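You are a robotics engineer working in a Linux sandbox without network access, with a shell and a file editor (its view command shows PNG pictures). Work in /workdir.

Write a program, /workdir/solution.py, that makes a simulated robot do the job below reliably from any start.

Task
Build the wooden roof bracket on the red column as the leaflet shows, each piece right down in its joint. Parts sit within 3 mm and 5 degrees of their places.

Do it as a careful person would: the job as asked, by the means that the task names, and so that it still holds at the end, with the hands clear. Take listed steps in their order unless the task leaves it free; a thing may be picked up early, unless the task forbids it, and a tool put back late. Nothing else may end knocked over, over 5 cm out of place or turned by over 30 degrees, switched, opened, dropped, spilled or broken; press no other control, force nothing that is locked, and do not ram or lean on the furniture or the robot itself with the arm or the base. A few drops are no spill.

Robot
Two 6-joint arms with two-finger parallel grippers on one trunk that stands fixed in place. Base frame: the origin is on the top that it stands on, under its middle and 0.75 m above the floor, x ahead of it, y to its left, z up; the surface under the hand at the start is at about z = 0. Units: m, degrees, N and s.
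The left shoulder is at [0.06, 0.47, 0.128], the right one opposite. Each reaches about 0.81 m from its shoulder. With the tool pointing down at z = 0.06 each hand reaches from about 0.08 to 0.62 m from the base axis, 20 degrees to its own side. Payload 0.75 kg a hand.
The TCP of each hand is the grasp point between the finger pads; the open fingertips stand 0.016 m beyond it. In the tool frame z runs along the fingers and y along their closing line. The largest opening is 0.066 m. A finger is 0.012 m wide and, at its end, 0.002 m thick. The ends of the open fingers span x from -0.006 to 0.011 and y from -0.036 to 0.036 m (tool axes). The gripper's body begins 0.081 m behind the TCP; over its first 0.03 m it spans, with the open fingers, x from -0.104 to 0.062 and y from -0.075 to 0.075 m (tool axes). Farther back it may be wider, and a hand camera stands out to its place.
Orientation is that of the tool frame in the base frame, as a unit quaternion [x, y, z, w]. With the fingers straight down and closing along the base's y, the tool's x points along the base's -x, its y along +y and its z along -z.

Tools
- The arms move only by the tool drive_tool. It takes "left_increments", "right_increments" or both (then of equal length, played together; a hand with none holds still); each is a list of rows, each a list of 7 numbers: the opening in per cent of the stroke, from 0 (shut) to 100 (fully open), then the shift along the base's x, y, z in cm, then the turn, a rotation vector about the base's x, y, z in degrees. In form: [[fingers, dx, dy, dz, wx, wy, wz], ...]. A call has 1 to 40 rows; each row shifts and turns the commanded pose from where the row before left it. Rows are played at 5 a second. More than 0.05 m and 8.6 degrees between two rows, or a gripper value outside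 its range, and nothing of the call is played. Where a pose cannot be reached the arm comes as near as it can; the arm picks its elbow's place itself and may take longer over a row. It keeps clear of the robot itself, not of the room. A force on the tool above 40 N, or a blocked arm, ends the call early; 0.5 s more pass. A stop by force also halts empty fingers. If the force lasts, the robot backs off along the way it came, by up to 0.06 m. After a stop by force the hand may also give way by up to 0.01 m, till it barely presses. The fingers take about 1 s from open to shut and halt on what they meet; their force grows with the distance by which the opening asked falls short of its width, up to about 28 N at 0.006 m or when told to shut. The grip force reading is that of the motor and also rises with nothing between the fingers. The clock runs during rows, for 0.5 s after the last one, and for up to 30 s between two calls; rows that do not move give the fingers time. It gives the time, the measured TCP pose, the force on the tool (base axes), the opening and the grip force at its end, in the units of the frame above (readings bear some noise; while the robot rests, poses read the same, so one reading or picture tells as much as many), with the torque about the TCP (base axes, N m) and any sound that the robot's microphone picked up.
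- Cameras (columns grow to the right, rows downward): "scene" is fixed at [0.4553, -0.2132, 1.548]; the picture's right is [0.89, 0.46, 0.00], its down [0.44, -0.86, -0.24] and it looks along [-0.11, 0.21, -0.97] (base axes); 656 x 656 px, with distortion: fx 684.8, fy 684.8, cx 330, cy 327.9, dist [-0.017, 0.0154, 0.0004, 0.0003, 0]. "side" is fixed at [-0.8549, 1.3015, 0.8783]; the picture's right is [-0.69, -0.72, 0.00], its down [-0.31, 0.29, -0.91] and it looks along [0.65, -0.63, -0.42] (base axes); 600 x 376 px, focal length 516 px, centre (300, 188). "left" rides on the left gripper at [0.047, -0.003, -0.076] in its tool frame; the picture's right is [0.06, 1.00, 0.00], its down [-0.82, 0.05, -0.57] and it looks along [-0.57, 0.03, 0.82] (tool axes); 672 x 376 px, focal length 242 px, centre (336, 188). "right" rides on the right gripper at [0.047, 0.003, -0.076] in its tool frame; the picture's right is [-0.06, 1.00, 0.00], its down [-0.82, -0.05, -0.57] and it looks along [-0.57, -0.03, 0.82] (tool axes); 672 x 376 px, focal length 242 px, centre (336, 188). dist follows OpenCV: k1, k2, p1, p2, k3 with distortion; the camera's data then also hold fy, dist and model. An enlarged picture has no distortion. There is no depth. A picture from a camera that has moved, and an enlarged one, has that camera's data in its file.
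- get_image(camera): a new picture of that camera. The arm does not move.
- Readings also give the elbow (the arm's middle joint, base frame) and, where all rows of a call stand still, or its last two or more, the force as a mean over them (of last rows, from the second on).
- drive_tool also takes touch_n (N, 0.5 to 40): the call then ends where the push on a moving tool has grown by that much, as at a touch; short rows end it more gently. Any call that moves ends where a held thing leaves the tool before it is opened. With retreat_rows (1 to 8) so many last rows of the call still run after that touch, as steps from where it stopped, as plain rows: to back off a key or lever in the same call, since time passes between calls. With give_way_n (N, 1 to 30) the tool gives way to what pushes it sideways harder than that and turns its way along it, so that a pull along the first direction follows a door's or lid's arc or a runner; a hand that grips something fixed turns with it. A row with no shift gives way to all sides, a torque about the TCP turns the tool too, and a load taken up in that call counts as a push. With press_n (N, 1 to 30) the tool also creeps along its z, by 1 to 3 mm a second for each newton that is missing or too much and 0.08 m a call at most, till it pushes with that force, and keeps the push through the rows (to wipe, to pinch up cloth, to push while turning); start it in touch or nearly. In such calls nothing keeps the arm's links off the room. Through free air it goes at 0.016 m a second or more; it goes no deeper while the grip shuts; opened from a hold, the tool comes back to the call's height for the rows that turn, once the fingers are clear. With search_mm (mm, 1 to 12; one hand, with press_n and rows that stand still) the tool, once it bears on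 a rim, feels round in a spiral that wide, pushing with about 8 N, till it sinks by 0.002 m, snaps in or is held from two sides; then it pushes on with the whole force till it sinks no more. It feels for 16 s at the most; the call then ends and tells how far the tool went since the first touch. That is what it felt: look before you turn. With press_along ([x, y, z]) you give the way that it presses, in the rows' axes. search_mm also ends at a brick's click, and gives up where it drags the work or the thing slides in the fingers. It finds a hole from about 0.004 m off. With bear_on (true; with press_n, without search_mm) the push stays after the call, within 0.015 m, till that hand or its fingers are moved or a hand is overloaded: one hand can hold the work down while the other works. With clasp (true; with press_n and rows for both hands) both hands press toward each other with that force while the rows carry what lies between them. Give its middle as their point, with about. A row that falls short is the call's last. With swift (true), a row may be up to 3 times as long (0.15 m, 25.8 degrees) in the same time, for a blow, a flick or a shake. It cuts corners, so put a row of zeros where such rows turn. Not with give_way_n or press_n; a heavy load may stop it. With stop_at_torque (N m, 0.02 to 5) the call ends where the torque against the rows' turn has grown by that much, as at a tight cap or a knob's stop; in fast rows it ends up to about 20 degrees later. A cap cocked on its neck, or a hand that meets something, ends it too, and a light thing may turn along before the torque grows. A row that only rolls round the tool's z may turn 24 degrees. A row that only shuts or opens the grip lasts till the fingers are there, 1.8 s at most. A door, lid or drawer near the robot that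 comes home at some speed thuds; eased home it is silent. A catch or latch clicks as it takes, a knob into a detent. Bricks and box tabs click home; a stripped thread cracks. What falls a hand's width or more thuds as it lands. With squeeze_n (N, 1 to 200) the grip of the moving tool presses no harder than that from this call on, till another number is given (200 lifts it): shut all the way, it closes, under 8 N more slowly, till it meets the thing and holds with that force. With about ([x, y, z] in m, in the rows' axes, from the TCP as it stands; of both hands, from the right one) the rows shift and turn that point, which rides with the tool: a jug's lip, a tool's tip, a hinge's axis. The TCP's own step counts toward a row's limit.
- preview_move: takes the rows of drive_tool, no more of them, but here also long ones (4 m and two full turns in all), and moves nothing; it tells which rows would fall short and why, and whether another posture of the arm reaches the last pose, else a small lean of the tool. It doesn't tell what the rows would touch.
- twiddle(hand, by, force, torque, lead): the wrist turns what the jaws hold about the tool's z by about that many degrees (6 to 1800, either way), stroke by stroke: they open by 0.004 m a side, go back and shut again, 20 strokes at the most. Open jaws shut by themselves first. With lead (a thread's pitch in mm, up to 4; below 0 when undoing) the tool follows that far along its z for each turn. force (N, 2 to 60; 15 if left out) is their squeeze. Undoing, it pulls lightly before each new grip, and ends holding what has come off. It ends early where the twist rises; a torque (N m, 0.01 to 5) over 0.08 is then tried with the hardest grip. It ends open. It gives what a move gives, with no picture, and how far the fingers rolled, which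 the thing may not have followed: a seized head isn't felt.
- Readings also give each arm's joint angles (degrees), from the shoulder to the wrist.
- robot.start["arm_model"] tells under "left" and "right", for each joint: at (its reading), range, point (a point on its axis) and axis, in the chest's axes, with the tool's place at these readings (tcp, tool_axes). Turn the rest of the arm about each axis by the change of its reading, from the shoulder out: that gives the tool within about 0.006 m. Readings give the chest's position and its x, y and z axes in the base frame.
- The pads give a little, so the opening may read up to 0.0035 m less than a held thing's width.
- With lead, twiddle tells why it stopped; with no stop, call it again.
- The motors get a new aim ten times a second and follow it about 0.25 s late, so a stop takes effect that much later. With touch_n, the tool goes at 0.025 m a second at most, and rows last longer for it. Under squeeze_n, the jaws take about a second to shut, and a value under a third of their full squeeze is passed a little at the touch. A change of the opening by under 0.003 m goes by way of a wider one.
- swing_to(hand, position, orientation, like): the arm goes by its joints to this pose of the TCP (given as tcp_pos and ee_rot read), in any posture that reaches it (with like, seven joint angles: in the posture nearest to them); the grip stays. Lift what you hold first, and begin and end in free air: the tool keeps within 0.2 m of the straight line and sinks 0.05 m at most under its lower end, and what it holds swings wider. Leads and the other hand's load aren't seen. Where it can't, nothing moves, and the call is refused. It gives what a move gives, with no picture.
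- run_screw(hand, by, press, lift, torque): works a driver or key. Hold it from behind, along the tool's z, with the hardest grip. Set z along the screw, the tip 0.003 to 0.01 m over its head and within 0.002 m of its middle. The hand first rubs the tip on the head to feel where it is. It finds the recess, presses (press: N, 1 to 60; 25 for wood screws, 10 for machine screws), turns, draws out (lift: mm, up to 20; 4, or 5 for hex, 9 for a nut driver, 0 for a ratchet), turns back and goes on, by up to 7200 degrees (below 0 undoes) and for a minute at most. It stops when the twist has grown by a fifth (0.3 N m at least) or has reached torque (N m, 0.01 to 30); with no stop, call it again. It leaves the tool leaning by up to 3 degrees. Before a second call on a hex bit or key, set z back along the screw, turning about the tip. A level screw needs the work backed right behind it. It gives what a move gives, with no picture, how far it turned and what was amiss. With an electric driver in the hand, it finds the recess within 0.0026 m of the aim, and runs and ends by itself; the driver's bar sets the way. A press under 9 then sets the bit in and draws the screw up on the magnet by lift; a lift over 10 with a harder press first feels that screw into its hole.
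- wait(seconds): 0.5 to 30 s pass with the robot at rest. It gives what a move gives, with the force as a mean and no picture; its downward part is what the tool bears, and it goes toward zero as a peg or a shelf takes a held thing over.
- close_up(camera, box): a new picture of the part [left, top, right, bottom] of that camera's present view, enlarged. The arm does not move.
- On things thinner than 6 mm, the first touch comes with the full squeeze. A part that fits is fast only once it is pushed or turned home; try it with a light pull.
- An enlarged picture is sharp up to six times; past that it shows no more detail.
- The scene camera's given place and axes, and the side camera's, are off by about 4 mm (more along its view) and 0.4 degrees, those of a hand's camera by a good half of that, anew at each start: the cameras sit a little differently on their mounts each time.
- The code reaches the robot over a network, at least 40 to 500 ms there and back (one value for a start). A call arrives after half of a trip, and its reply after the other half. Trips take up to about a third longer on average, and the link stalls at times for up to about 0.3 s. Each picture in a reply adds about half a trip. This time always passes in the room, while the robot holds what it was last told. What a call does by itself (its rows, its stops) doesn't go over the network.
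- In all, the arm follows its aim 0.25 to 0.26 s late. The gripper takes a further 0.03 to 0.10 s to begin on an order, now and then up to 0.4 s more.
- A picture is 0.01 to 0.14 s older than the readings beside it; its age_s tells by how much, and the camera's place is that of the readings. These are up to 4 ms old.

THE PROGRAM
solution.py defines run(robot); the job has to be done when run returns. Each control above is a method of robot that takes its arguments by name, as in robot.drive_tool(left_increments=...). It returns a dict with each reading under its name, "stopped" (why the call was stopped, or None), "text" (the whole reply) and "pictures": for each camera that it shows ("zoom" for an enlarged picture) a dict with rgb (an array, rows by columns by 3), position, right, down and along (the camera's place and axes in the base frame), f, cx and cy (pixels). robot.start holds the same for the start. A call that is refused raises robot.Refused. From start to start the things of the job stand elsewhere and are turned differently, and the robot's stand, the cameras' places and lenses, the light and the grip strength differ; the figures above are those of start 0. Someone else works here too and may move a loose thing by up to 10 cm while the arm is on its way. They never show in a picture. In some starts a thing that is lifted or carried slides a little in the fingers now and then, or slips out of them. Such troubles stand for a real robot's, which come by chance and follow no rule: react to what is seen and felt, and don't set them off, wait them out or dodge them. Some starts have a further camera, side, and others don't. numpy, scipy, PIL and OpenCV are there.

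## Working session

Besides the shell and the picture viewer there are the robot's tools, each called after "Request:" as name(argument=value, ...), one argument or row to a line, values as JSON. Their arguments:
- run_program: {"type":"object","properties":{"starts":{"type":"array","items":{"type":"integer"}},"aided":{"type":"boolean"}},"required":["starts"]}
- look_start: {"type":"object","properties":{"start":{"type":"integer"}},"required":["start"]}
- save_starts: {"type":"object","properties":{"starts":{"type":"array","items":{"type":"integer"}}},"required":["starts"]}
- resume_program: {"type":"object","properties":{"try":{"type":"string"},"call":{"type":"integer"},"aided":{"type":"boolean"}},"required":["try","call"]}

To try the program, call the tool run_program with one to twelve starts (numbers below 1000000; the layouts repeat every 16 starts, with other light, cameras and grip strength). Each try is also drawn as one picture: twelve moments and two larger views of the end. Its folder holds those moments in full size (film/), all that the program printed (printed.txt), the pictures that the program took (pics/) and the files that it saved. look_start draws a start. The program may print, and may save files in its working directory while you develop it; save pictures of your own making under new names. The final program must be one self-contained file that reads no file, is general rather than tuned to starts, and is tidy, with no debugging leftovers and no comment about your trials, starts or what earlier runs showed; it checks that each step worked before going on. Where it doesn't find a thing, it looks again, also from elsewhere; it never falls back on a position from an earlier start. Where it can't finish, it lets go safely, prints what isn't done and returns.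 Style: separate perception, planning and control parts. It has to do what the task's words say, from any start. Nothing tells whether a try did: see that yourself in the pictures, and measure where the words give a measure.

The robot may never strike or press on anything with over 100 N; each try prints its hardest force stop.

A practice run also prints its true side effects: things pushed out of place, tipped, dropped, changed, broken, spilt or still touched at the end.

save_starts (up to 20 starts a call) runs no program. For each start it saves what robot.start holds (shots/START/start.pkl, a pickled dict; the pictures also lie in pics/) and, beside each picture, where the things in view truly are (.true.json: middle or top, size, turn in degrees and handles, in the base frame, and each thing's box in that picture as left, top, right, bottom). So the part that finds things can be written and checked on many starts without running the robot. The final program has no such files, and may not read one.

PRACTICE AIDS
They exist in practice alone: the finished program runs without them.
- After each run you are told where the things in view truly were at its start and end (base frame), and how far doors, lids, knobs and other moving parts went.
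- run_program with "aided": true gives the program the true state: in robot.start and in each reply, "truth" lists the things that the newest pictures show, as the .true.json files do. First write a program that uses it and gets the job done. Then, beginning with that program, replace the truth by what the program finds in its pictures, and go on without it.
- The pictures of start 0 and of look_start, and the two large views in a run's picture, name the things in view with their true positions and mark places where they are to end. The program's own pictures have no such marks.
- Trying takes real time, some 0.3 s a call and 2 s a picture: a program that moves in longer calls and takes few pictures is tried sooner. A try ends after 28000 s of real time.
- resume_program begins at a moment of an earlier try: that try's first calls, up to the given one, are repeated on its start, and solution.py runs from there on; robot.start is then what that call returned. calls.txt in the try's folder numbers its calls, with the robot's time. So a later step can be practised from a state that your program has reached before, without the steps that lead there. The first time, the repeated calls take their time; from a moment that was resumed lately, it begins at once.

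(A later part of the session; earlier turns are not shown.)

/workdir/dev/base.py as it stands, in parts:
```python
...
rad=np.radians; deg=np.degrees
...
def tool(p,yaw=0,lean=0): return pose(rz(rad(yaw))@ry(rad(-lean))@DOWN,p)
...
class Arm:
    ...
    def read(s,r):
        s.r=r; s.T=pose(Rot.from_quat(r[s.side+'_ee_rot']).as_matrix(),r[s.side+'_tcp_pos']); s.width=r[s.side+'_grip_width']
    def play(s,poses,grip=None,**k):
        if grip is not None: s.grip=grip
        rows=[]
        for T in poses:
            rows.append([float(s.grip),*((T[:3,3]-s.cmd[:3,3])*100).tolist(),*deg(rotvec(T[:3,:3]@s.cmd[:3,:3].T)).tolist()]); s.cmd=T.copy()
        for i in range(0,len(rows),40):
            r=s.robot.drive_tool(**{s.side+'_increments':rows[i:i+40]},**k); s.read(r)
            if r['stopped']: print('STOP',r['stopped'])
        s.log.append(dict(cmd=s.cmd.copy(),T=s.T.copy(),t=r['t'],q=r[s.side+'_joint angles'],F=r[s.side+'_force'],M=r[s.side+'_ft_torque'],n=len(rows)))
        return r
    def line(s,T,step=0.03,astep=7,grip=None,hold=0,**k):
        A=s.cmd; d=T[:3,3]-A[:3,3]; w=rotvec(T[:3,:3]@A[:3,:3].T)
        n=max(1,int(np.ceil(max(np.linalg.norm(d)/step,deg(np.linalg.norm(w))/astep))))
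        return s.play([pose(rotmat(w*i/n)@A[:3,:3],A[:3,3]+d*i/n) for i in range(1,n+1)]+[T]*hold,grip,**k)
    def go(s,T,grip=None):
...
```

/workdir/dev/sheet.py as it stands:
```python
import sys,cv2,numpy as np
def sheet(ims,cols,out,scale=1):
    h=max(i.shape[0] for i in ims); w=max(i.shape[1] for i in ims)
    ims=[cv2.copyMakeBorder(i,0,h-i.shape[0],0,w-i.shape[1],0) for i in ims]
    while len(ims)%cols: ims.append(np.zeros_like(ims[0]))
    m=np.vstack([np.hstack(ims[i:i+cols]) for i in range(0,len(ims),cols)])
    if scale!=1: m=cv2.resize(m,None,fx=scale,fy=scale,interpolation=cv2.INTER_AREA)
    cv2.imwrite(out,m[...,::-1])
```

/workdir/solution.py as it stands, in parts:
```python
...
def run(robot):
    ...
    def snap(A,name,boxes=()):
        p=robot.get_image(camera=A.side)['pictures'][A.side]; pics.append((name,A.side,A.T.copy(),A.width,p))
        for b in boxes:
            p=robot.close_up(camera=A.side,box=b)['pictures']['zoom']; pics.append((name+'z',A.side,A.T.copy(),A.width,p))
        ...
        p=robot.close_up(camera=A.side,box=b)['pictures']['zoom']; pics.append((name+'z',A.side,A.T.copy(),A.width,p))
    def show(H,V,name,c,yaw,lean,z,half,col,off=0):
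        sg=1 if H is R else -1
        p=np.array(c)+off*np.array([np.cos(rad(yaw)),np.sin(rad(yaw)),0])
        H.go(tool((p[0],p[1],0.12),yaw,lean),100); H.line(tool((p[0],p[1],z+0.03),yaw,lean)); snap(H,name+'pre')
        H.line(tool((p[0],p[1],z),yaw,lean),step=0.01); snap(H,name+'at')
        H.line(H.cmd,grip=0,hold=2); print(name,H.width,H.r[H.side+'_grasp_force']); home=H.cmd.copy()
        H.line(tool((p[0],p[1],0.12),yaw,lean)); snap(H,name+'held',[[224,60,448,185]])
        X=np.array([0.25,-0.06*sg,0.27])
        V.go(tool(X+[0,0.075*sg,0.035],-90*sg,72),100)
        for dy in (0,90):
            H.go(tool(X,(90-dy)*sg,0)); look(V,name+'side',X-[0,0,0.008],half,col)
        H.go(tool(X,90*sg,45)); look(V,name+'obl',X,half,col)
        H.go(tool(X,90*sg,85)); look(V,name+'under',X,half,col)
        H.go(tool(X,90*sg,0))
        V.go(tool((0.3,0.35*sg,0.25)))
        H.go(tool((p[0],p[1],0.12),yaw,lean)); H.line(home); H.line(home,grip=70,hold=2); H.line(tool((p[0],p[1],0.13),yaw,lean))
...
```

View /tmp/a.png

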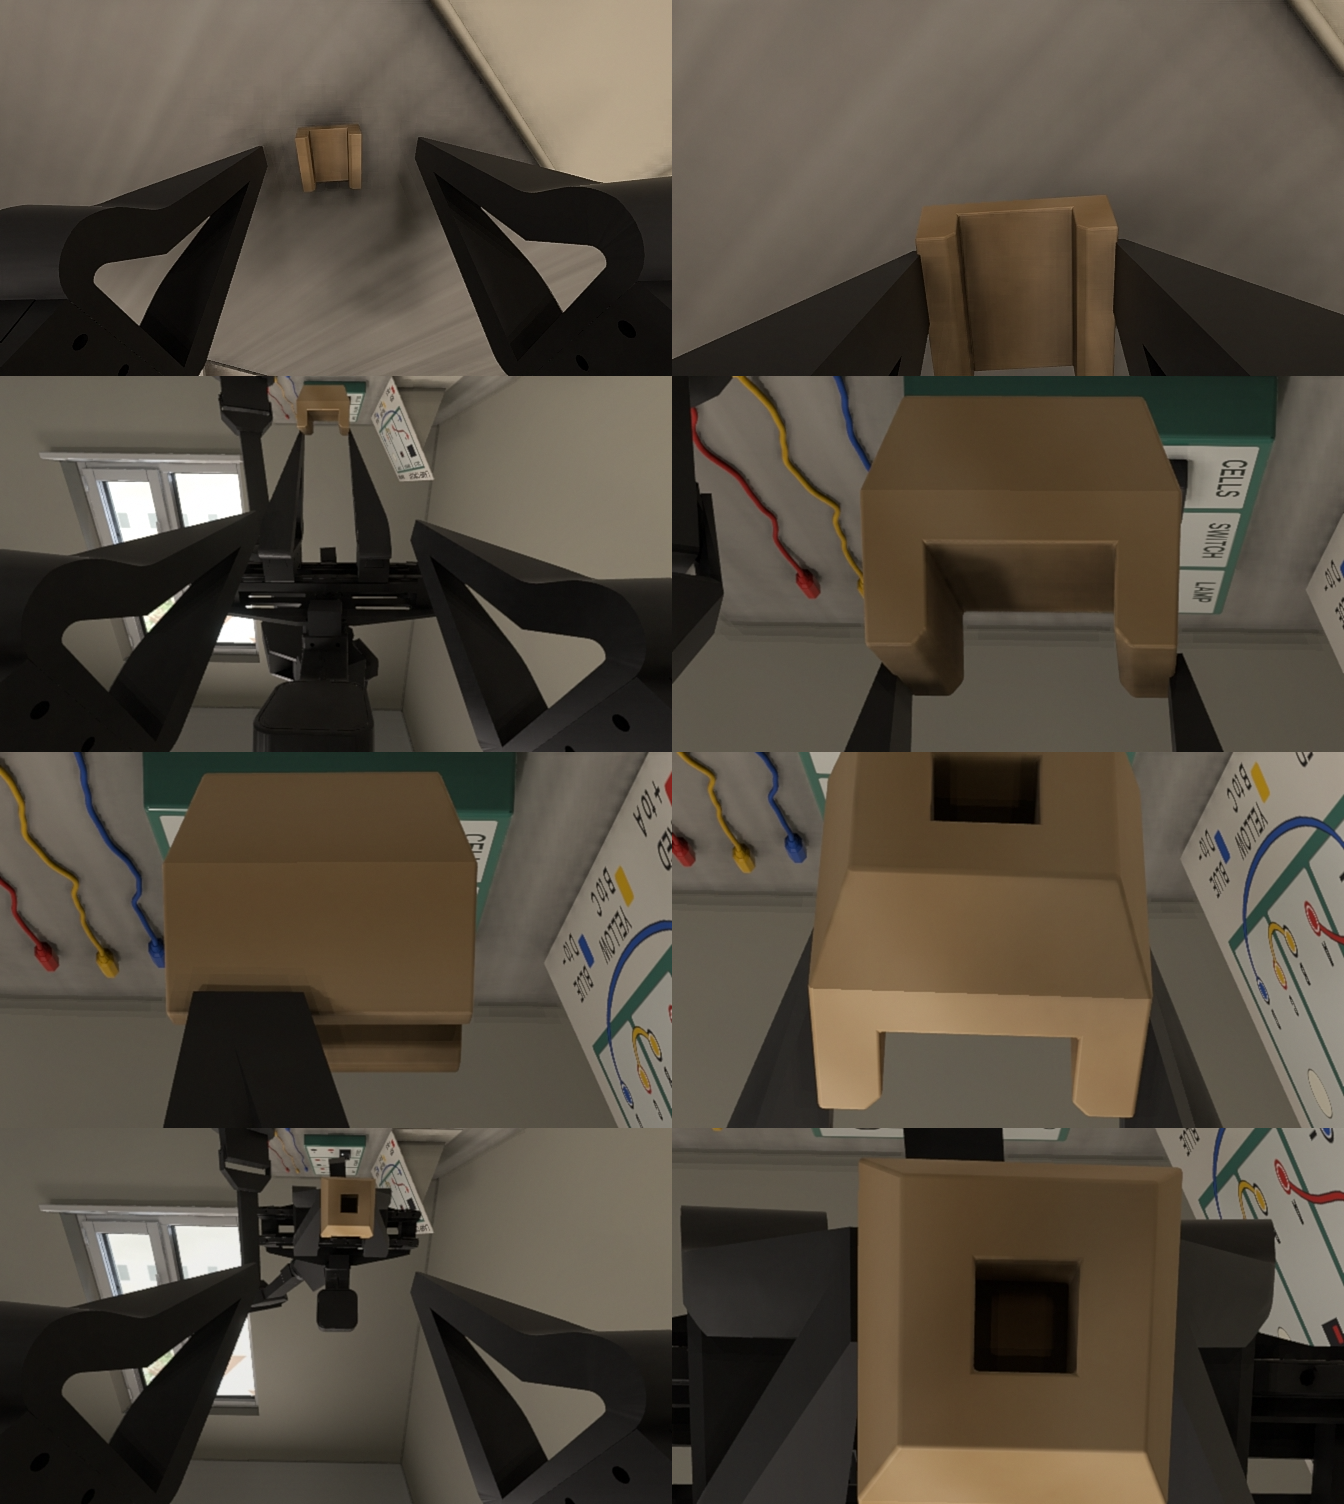

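View /tmp/b.png

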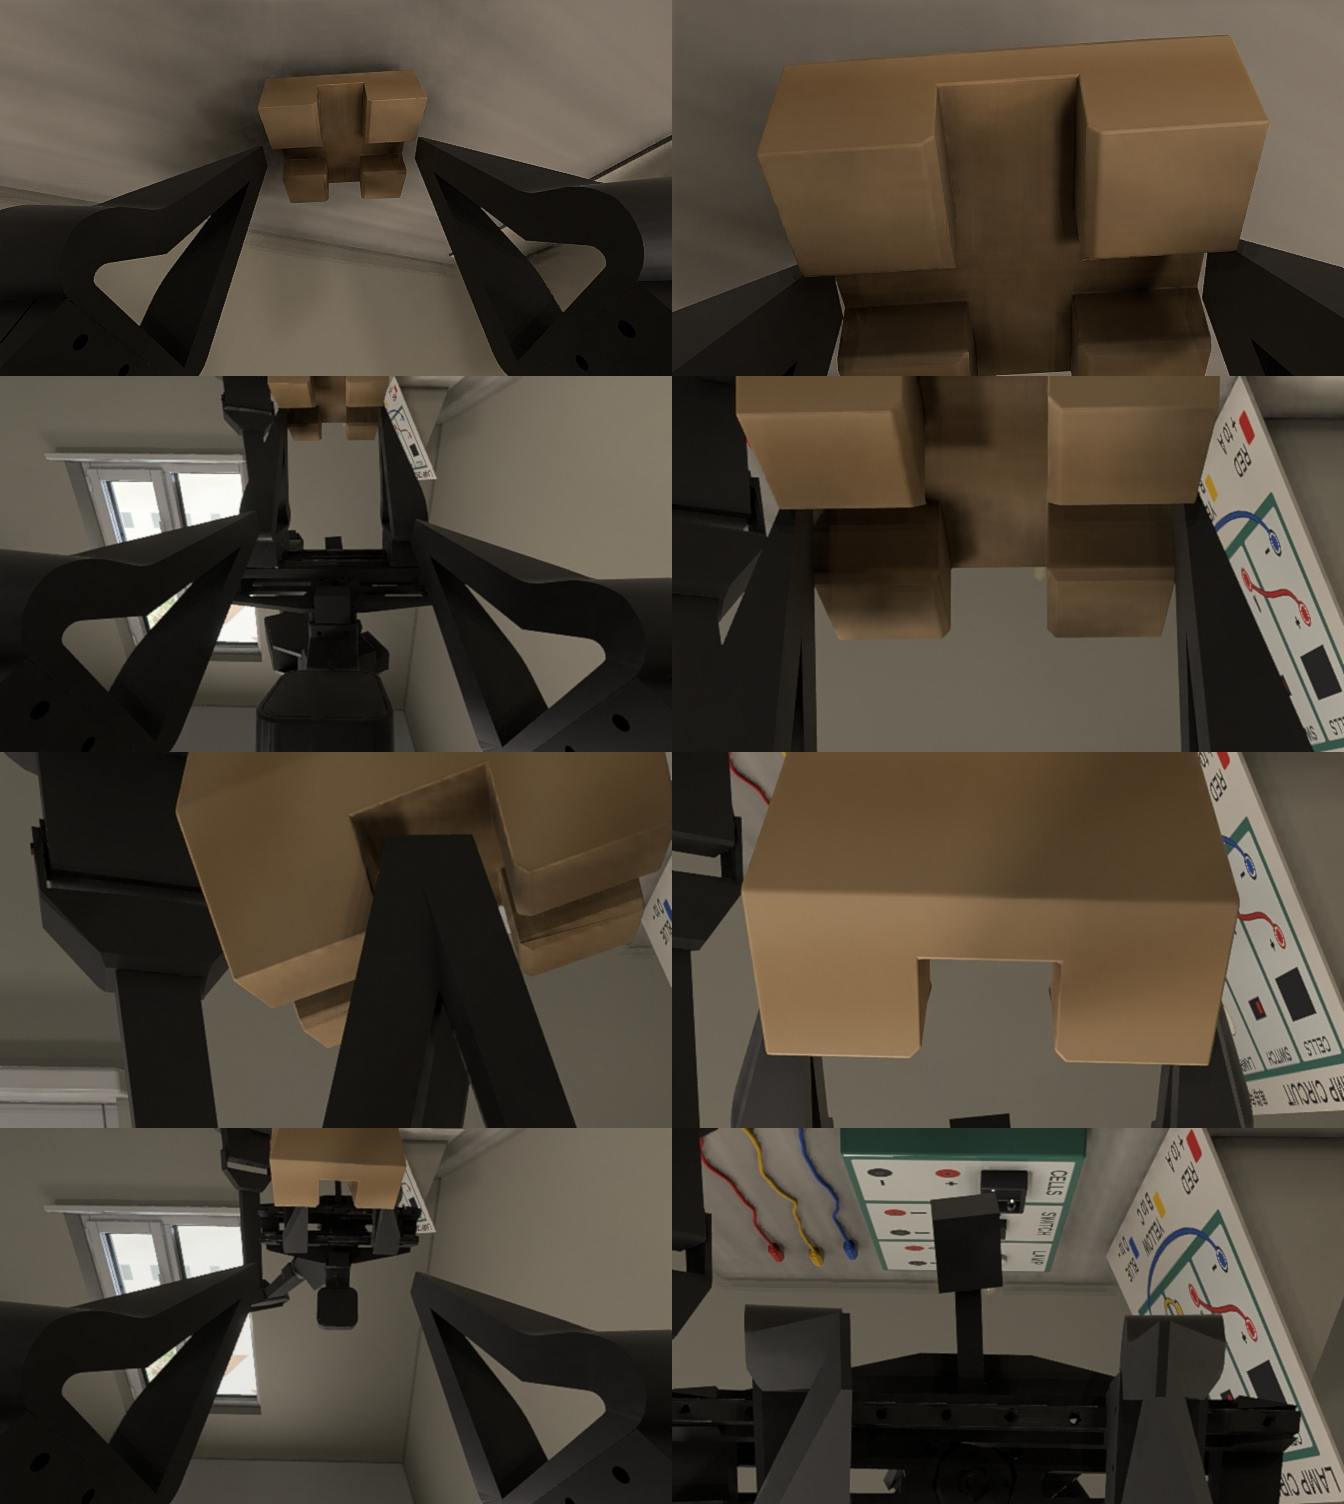

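```bash
cd /workdir; python3 - <<'EOF'
s=open('dev/base.py').read()
s=s.replace("if r['stopped']: print('STOP',r['stopped'])","if r['stopped']:\n                print('STOP',r['stopped']); s.cmd=s.T.copy(); break")
open('dev/base.py','w').write(s)
s=open('solution.py').read()
a=s.index("    def show(")
s=s[:a]+'''    def zoom(V,name,boxes): snap(V,name,boxes)
    def show(H,V,name,c,yaw,lean,z,off,views):
        sg=1 if H is R else -1
        p=np.array(c)+off*np.array([np.cos(rad(yaw)),np.sin(rad(yaw)),0])
        H.go(tool((p[0],p[1],0.12),yaw,lean),100 if 'large' in name else 60); H.line(tool((p[0],p[1],z+0.03),yaw,lean)); snap(H,name+'pre')
        H.line(tool((p[0],p[1],z),yaw,lean),step=0.01)
        H.line(H.cmd,grip=0,hold=2); print(name,H.width,H.r[H.side+'_grasp_force']); home=H.cmd.copy()
        H.line(tool((p[0],p[1],0.12),yaw,lean)); snap(H,name+'held',[[150,0,522,208]])
        X=np.array([0.25,-0.06*sg,0.27])
        V.go(tool(X+[0,0.085*sg,0.0],-90*sg,72),100)
        for dx,yw,le,boxes in views:
            H.go(tool(X+[dx,0,0],yw*sg,le)); snap(V,name+'view',boxes)
        H.go(tool(X,0,0))
        V.go(tool((0.3,0.35*sg,0.25)))
        H.go(tool((p[0],p[1],0.12),yaw,lean)); H.line(home); H.line(home,grip=100 if 'large' in name else 60,hold=2); H.line(tool((p[0],p[1],0.13),yaw,lean))
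    C=[[224,40,448,165]]
    show(R,L,'large',(0.597,-0.267,0),28,15,0.024,0,[(0,90,0,C),(0,0,0,C),(0,90,60,C),(0,90,100,C)])
    R.go(tool((0.3,-0.35,0.25)))
    show(L,R,'sga',(0.337,0.46,0),-9,0,0.028,0.025,[(0.025,0,0,C),(0.075,0,0,C)])
    show(L,R,'lba',(0.411,0.62,0),-1,0,0.024,0.025,[(0.025,0,0,C),(0.11,0,0,C)])
    show(L,R,'gb',(0.336,0.268,0),-1,0,0.028,0.025,[(0.025,0,0,C),(0.13,0,0,C)])
    show(L,R,'bb',(0.339,0.406,0),-1,0,0.028,0.025,[(0.025,0,0,C),(0.13,0,0,C)])
    L.go(tool((0.3,0.35,0.25)))
    L.go(tool((0.26,0.2,0.10),-45,55),100); snap(L,'col',[[150,0,522,208],[224,40,448,165]])
    L.go(tool((0.3,0.35,0.25)))
    pickle.dump(pics,open('pics.pkl','wb'))
'''
open('solution.py','w').write(s)
EOF
```

```text
(no output)
```

Request:
run_program(
  starts=[0],
  aided=true,
)

```text
start 0: the program crashed; ended at 96 s after 61 calls; force stops 0; side effects: rb blue1 is still touched; picture: runs/008_start0/film.png
truly, at the start (base frame, m): model column middle [0.341, 0.118, 0.047], turned -89.0 degrees; large block middle [0.597, -0.267, 0.017], turned -62.0 degrees; short green arm middle [0.337, 0.46, 0.018], turned 171.0 degrees; short blue arm middle [0.463, 0.146, 0.014], turned 93.0 degrees; small block middle [0.446, -0.214, 0.014], turned -179.0 degrees; small block middle [0.175, -0.175, 0.01], turned -100.0 degrees; small block middle [0.24, -0.269, 0.014], turned 109.0 degrees; small block middle [0.275, -0.002, 0.01], turned -119.0 degrees; long green arm middle [0.338, 0.36, 0.018], turned -1.0 degrees; long blue arm middle [0.411, 0.62, 0.014], turned 179.0 degrees; small block middle [0.065, -0.271, 0.01], turned -74.0 degrees; small block middle [0.362, -0.116, 0.014], turned 115.0 degrees; small block middle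 [0.166, 0.131, 0.01], turned 30.0 degrees; small block middle [0.324, -0.384, 0.01], turned -44.0 degrees; green beam middle [0.336, 0.268, 0.015], turned -1.0 degrees; blue beam middle [0.339, 0.406, 0.015], turned -1.0 degrees
truly, at the end (base frame, m): model column middle [0.341, 0.118, 0.047], turned -89.0 degrees; large block middle [0.597, -0.27, 0.017], turned -62.0 degrees; short green arm middle [0.335, 0.46, 0.018], turned 168.0 degrees; short blue arm middle [0.463, 0.146, 0.014], turned 93.0 degrees; small block middle [0.446, -0.214, 0.014], turned -179.0 degrees; small block middle [0.175, -0.175, 0.01], turned -100.0 degrees; small block middle [0.24, -0.269, 0.014], turned 109.0 degrees; small block middle [0.275, -0.002, 0.01], turned -119.0 degrees; long green arm middle [0.338, 0.36, 0.018], turned -1.0 degrees; long blue arm middle [0.25, 0.065, 0.259], turned 175.0 degrees; small block middle [0.065, -0.271, 0.01], turned -74.0 degrees; small block middle [0.362, -0.116, 0.014], turned 115.0 degrees; small block middle [0.166, 0.131, 0.01], turned 30.0 degrees; small block middle [0.324, -0.384, 0.01], turned -44.0 degrees; green beam middle [0.336, 0.268, 0.015], turned -1.0 degrees; blue beam middle [0.339, 0.406, 0.015], turned -1.0 degrees
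large 0.0552 28.1
sga 0.015 28.1
lba 0.0149 28.1
Traceback (most recent call last):
  File "solution.py", line 40, in run
    show(L,R,'lba',(0.411,0.62,0),-1,0,0.024,0.025,[(0.025,0,0,C),(0.11,0,0,C)])
    ~~~~^^^^^^^^^^^^^^^^^^^^^^^^^^^^^^^^^^^^^^^^^^^^^^^^^^^^^^^^^^^^^^^^^^^^^^^^
  File "solution.py", line 32, in show
    H.go(tool(X+[dx,0,0],yw*sg,le)); snap(V,name+'view',boxes)
    ~~~~^^^^^^^^^^^^^^^^^^^^^^^^^^^
  File "/workdir/dev/base.py", line 53, in go
    a=s.kin.ik(s.cmd); b=s.kin.ik(T); assert b is not None
                                             ^^^^^^^^^^^^^
AssertionError
```

```bash
cd /workdir; cat runs/008_start0/printed.txt; python3 -c "
import sys; sys.path.insert(0,'dev')
from sheet import *; import pickle
P=pickle.load(open('runs/008_start0/pics.pkl','rb'))
print([(i,p[0]) for i,p in enumerate(P)])
sheet([p[4]['rgb'] for p in P if p[0].endswith('viewz')],3,'/tmp/a.png',0.85)
sheet([p[4]['rgb'] for p in P if p[0].endswith('heldz') or p[0].startswith('col')],2,'/tmp/b.png',0.85)
"
```

```text
large 0.0552 28.1
sga 0.015 28.1
lba 0.0149 28.1
Traceback (most recent call last):
  File "solution.py", line 40, in run
    show(L,R,'lba',(0.411,0.62,0),-1,0,0.024,0.025,[(0.025,0,0,C),(0.11,0,0,C)])
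    ~~~~^^^^^^^^^^^^^^^^^^^^^^^^^^^^^^^^^^^^^^^^^^^^^^^^^^^^^^^^^^^^^^^^^^^^^^^^
  File "solution.py", line 32, in show
    H.go(tool(X+[dx,0,0],yw*sg,le)); snap(V,name+'view',boxes)
    ~~~~^^^^^^^^^^^^^^^^^^^^^^^^^^^
  File "/workdir/dev/base.py", line 53, in go
    a=s.kin.ik(s.cmd); b=s.kin.ik(T); assert b is not None
                                             ^^^^^^^^^^^^^
AssertionErrorTraceback (most recent call last):
  File "<string>", line 4, in <module>
    P=pickle.load(open('runs/008_start0/pics.pkl','rb'))
                  ~~~~^^^^^^^^^^^^^^^^^^^^^^^^^^^^^^^^^
FileNotFoundError: [Errno 2] No such file or directory: 'runs/008_start0/pics.pkl'
```

View /tmp/a.png

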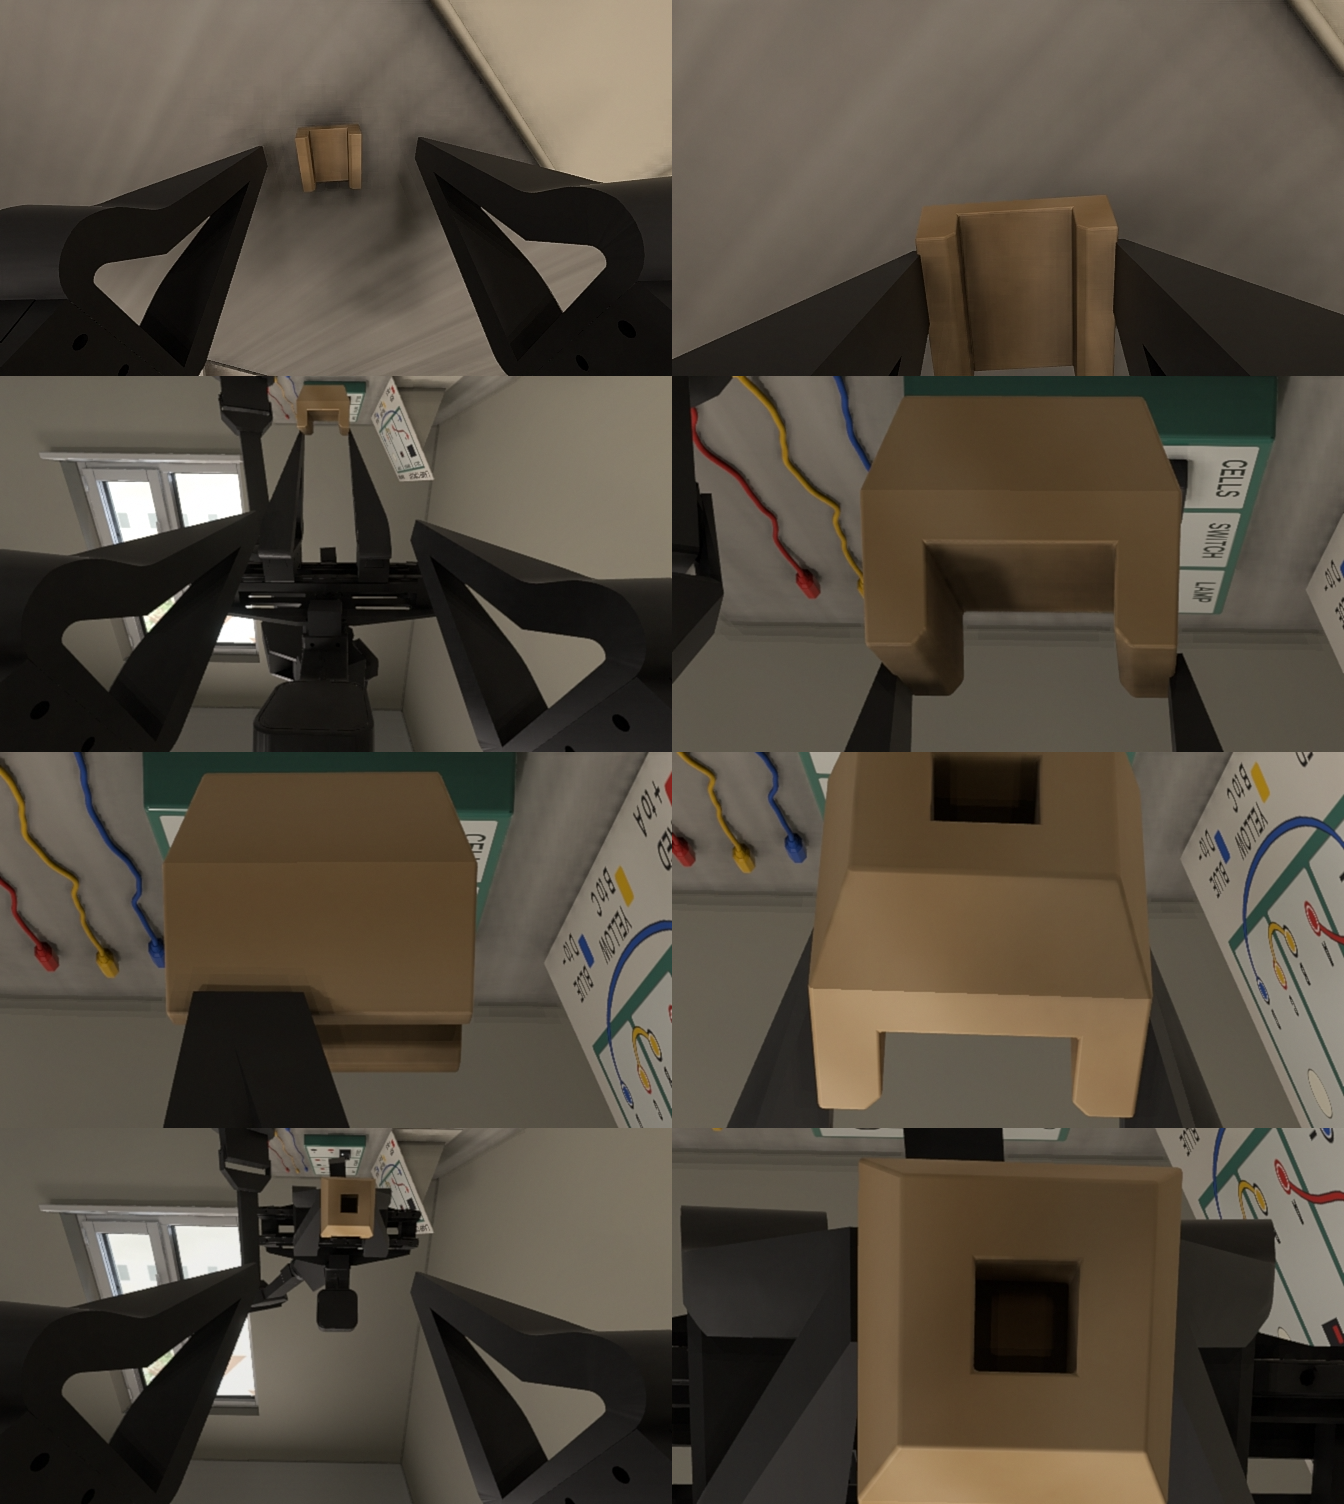

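View /tmp/b.png

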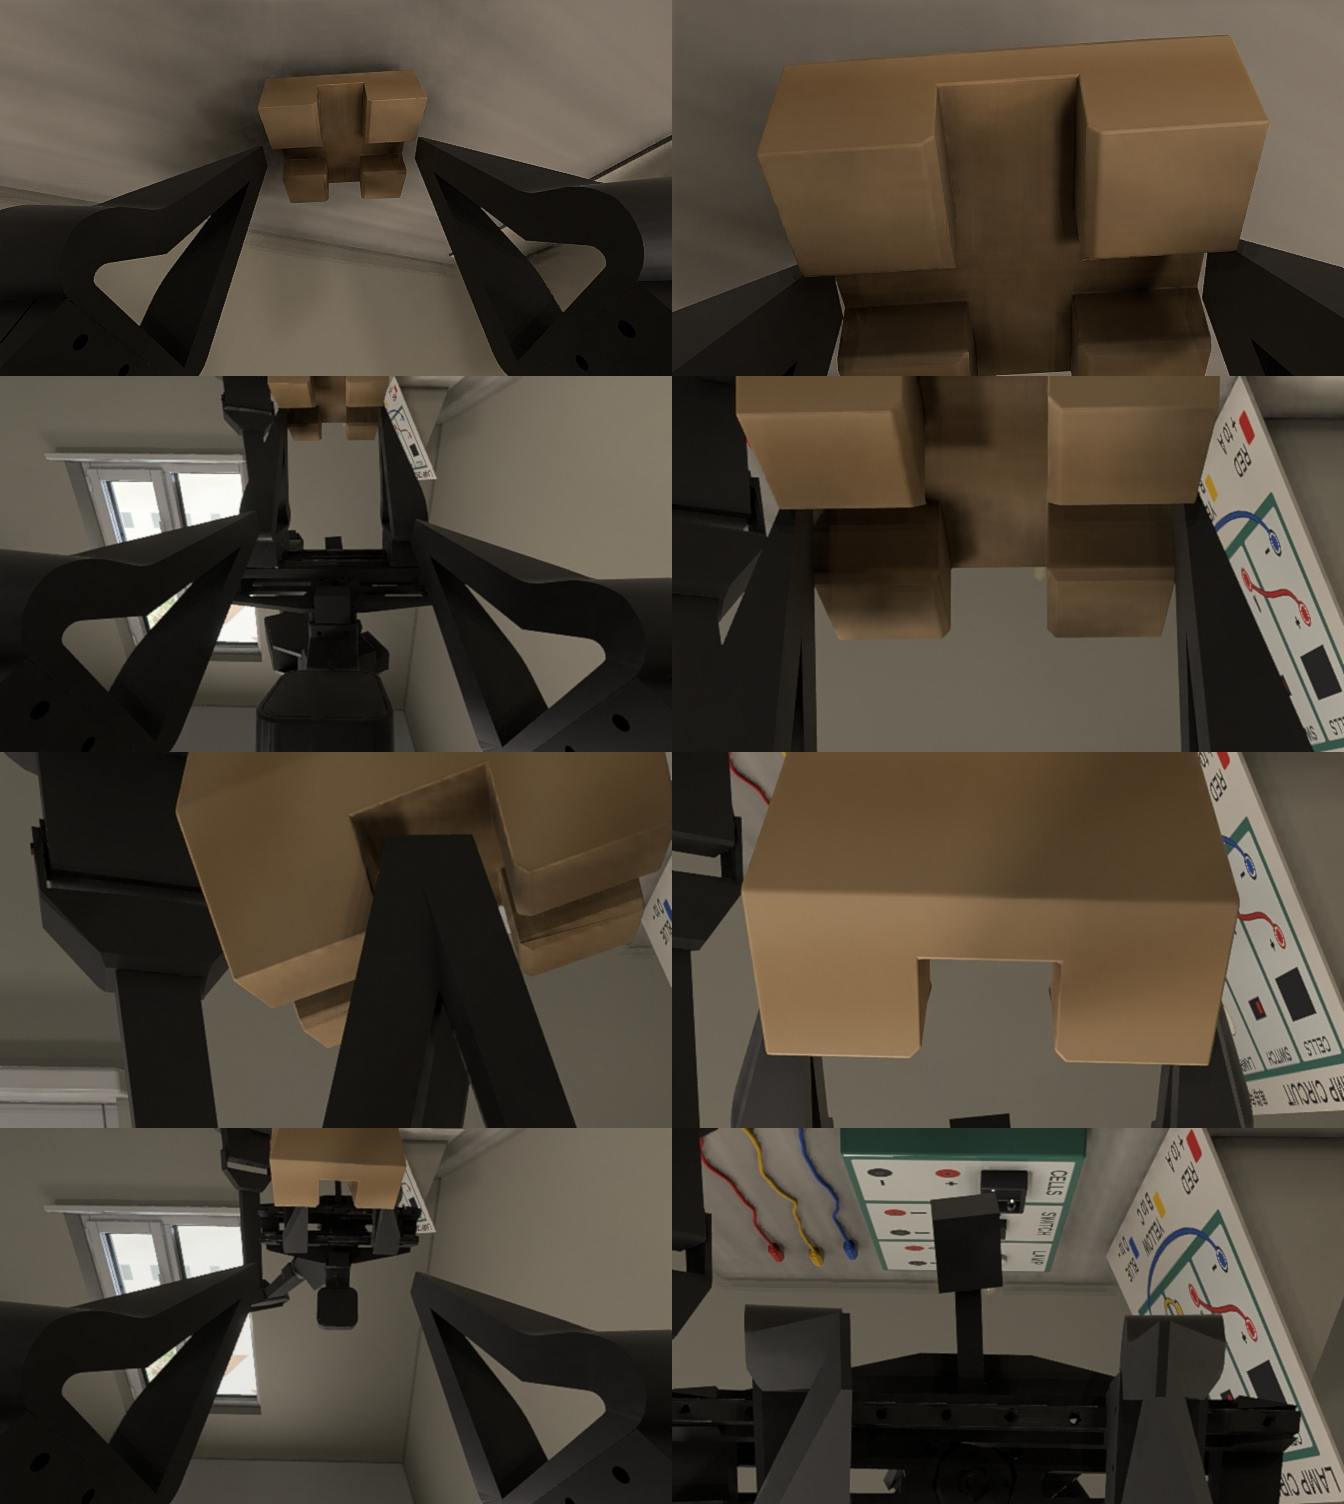

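```bash
cd /workdir; rm /tmp/a.png /tmp/b.png; python3 - <<'EOF'
s=open('solution.py').read()
s=s.replace("X=np.array([0.25,-0.06*sg,0.27])","X=np.array([0.22,-0.06*sg,0.27]) if H is R else np.array([0.2,0.09,0.22])")
s=s.replace("    show(L,R,'lba'","    pickle.dump(pics,open('pics.pkl','wb'))\n    show(L,R,'lba'")
open('solution.py','w').write(s)
EOF
```

```text
(no output)
```

Request:
run_program(
  starts=[0],
  aided=true,
)

```text
start 0: the program ran to its end; ended at 189 s after 118 calls; force stops 0; side effects: none; picture: runs/009_start0/film.png
truly, at the start (base frame, m): model column middle [0.341, 0.118, 0.047], turned -89.0 degrees; large block middle [0.597, -0.267, 0.017], turned -62.0 degrees; short green arm middle [0.337, 0.46, 0.018], turned 171.0 degrees; short blue arm middle [0.463, 0.146, 0.014], turned 93.0 degrees; small block middle [0.446, -0.214, 0.014], turned -179.0 degrees; small block middle [0.175, -0.175, 0.01], turned -100.0 degrees; small block middle [0.24, -0.269, 0.014], turned 109.0 degrees; small block middle [0.275, -0.002, 0.01], turned -119.0 degrees; long green arm middle [0.338, 0.36, 0.018], turned -1.0 degrees; long blue arm middle [0.411, 0.62, 0.014], turned 179.0 degrees; small block middle [0.065, -0.271, 0.01], turned -74.0 degrees; small block middle [0.362, -0.116, 0.014], turned 115.0 degrees; small block middle [0.166, 0.131, 0.01], turned 30.0 degrees; small block middle [0.324, -0.384, 0.01], turned -44.0 degrees; green beam middle [0.336, 0.268, 0.015], turned -1.0 degrees; blue beam middle [0.339, 0.406, 0.015], turned -1.0 degrees
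truly, at the end (base frame, m): model column middle [0.341, 0.118, 0.047], turned -89.0 degrees; large block middle [0.597, -0.269, 0.017], turned -62.0 degrees; short green arm middle [0.335, 0.46, 0.018], turned 168.0 degrees; short blue arm middle [0.463, 0.146, 0.014], turned 93.0 degrees; small block middle [0.446, -0.214, 0.014], turned -179.0 degrees; small block middle [0.175, -0.175, 0.01], turned -100.0 degrees; small block middle [0.24, -0.269, 0.014], turned 109.0 degrees; small block middle [0.275, -0.002, 0.01], turned -119.0 degrees; long green arm middle [0.338, 0.36, 0.018], turned -1.0 degrees; long blue arm middle [0.41, 0.621, 0.014], turned 176.0 degrees; small block middle [0.065, -0.271, 0.01], turned -74.0 degrees; small block middle [0.362, -0.116, 0.014], turned 115.0 degrees; small block middle [0.166, 0.131, 0.01], turned 30.0 degrees; small block middle [0.324, -0.384, 0.01], turned -44.0 degrees; green beam middle [0.336, 0.27, 0.015], turned -3.0 degrees; blue beam middle [0.339, 0.407, 0.015], turned -3.0 degrees
large 0.055 28.1
sga 0.0151 28.7
lba 0.0148 27.8
gb 0.0152 27.7
bb 0.0151 27.9
```

```bash
cd /workdir; python3 -c "
import sys; sys.path.insert(0,'dev')
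from sheet import *; import pickle
P=pickle.load(open('runs/009_start0/pics.pkl','rb'))
print([(i,p[0]) for i,p in enumerate(P)])
sheet([p[4]['rgb'] for p in P if p[0].endswith('viewz')],3,'/tmp/a.png',0.85)
sheet([p[4]['rgb'] for p in P if p[0].endswith('heldz') or p[0].startswith('col')],2,'/tmp/b.png',0.85)
"
```

```text
[(0, 'largepre'), (1, 'largeheld'), (2, 'largeheldz'), (3, 'largeview'), (4, 'largeviewz'), (5, 'largeview'), (6, 'largeviewz'), (7, 'largeview'), (8, 'largeviewz'), (9, 'largeview'), (10, 'largeviewz'), (11, 'sgapre'), (12, 'sgaheld'), (13, 'sgaheldz'), (14, 'sgaview'), (15, 'sgaviewz'), (16, 'sgaview'), (17, 'sgaviewz'), (18, 'lbapre'), (19, 'lbaheld'), (20, 'lbaheldz'), (21, 'lbaview'), (22, 'lbaviewz'), (23, 'lbaview'), (24, 'lbaviewz'), (25, 'gbpre'), (26, 'gbheld'), (27, 'gbheldz'), (28, 'gbview'), (29, 'gbviewz'), (30, 'gbview'), (31, 'gbviewz'), (32, 'bbpre'), (33, 'bbheld'), (34, 'bbheldz'), (35, 'bbview'), (36, 'bbviewz'), (37, 'bbview'), (38, 'bbviewz'), (39, 'col'), (40, 'colz'), (41, 'colz')]
```

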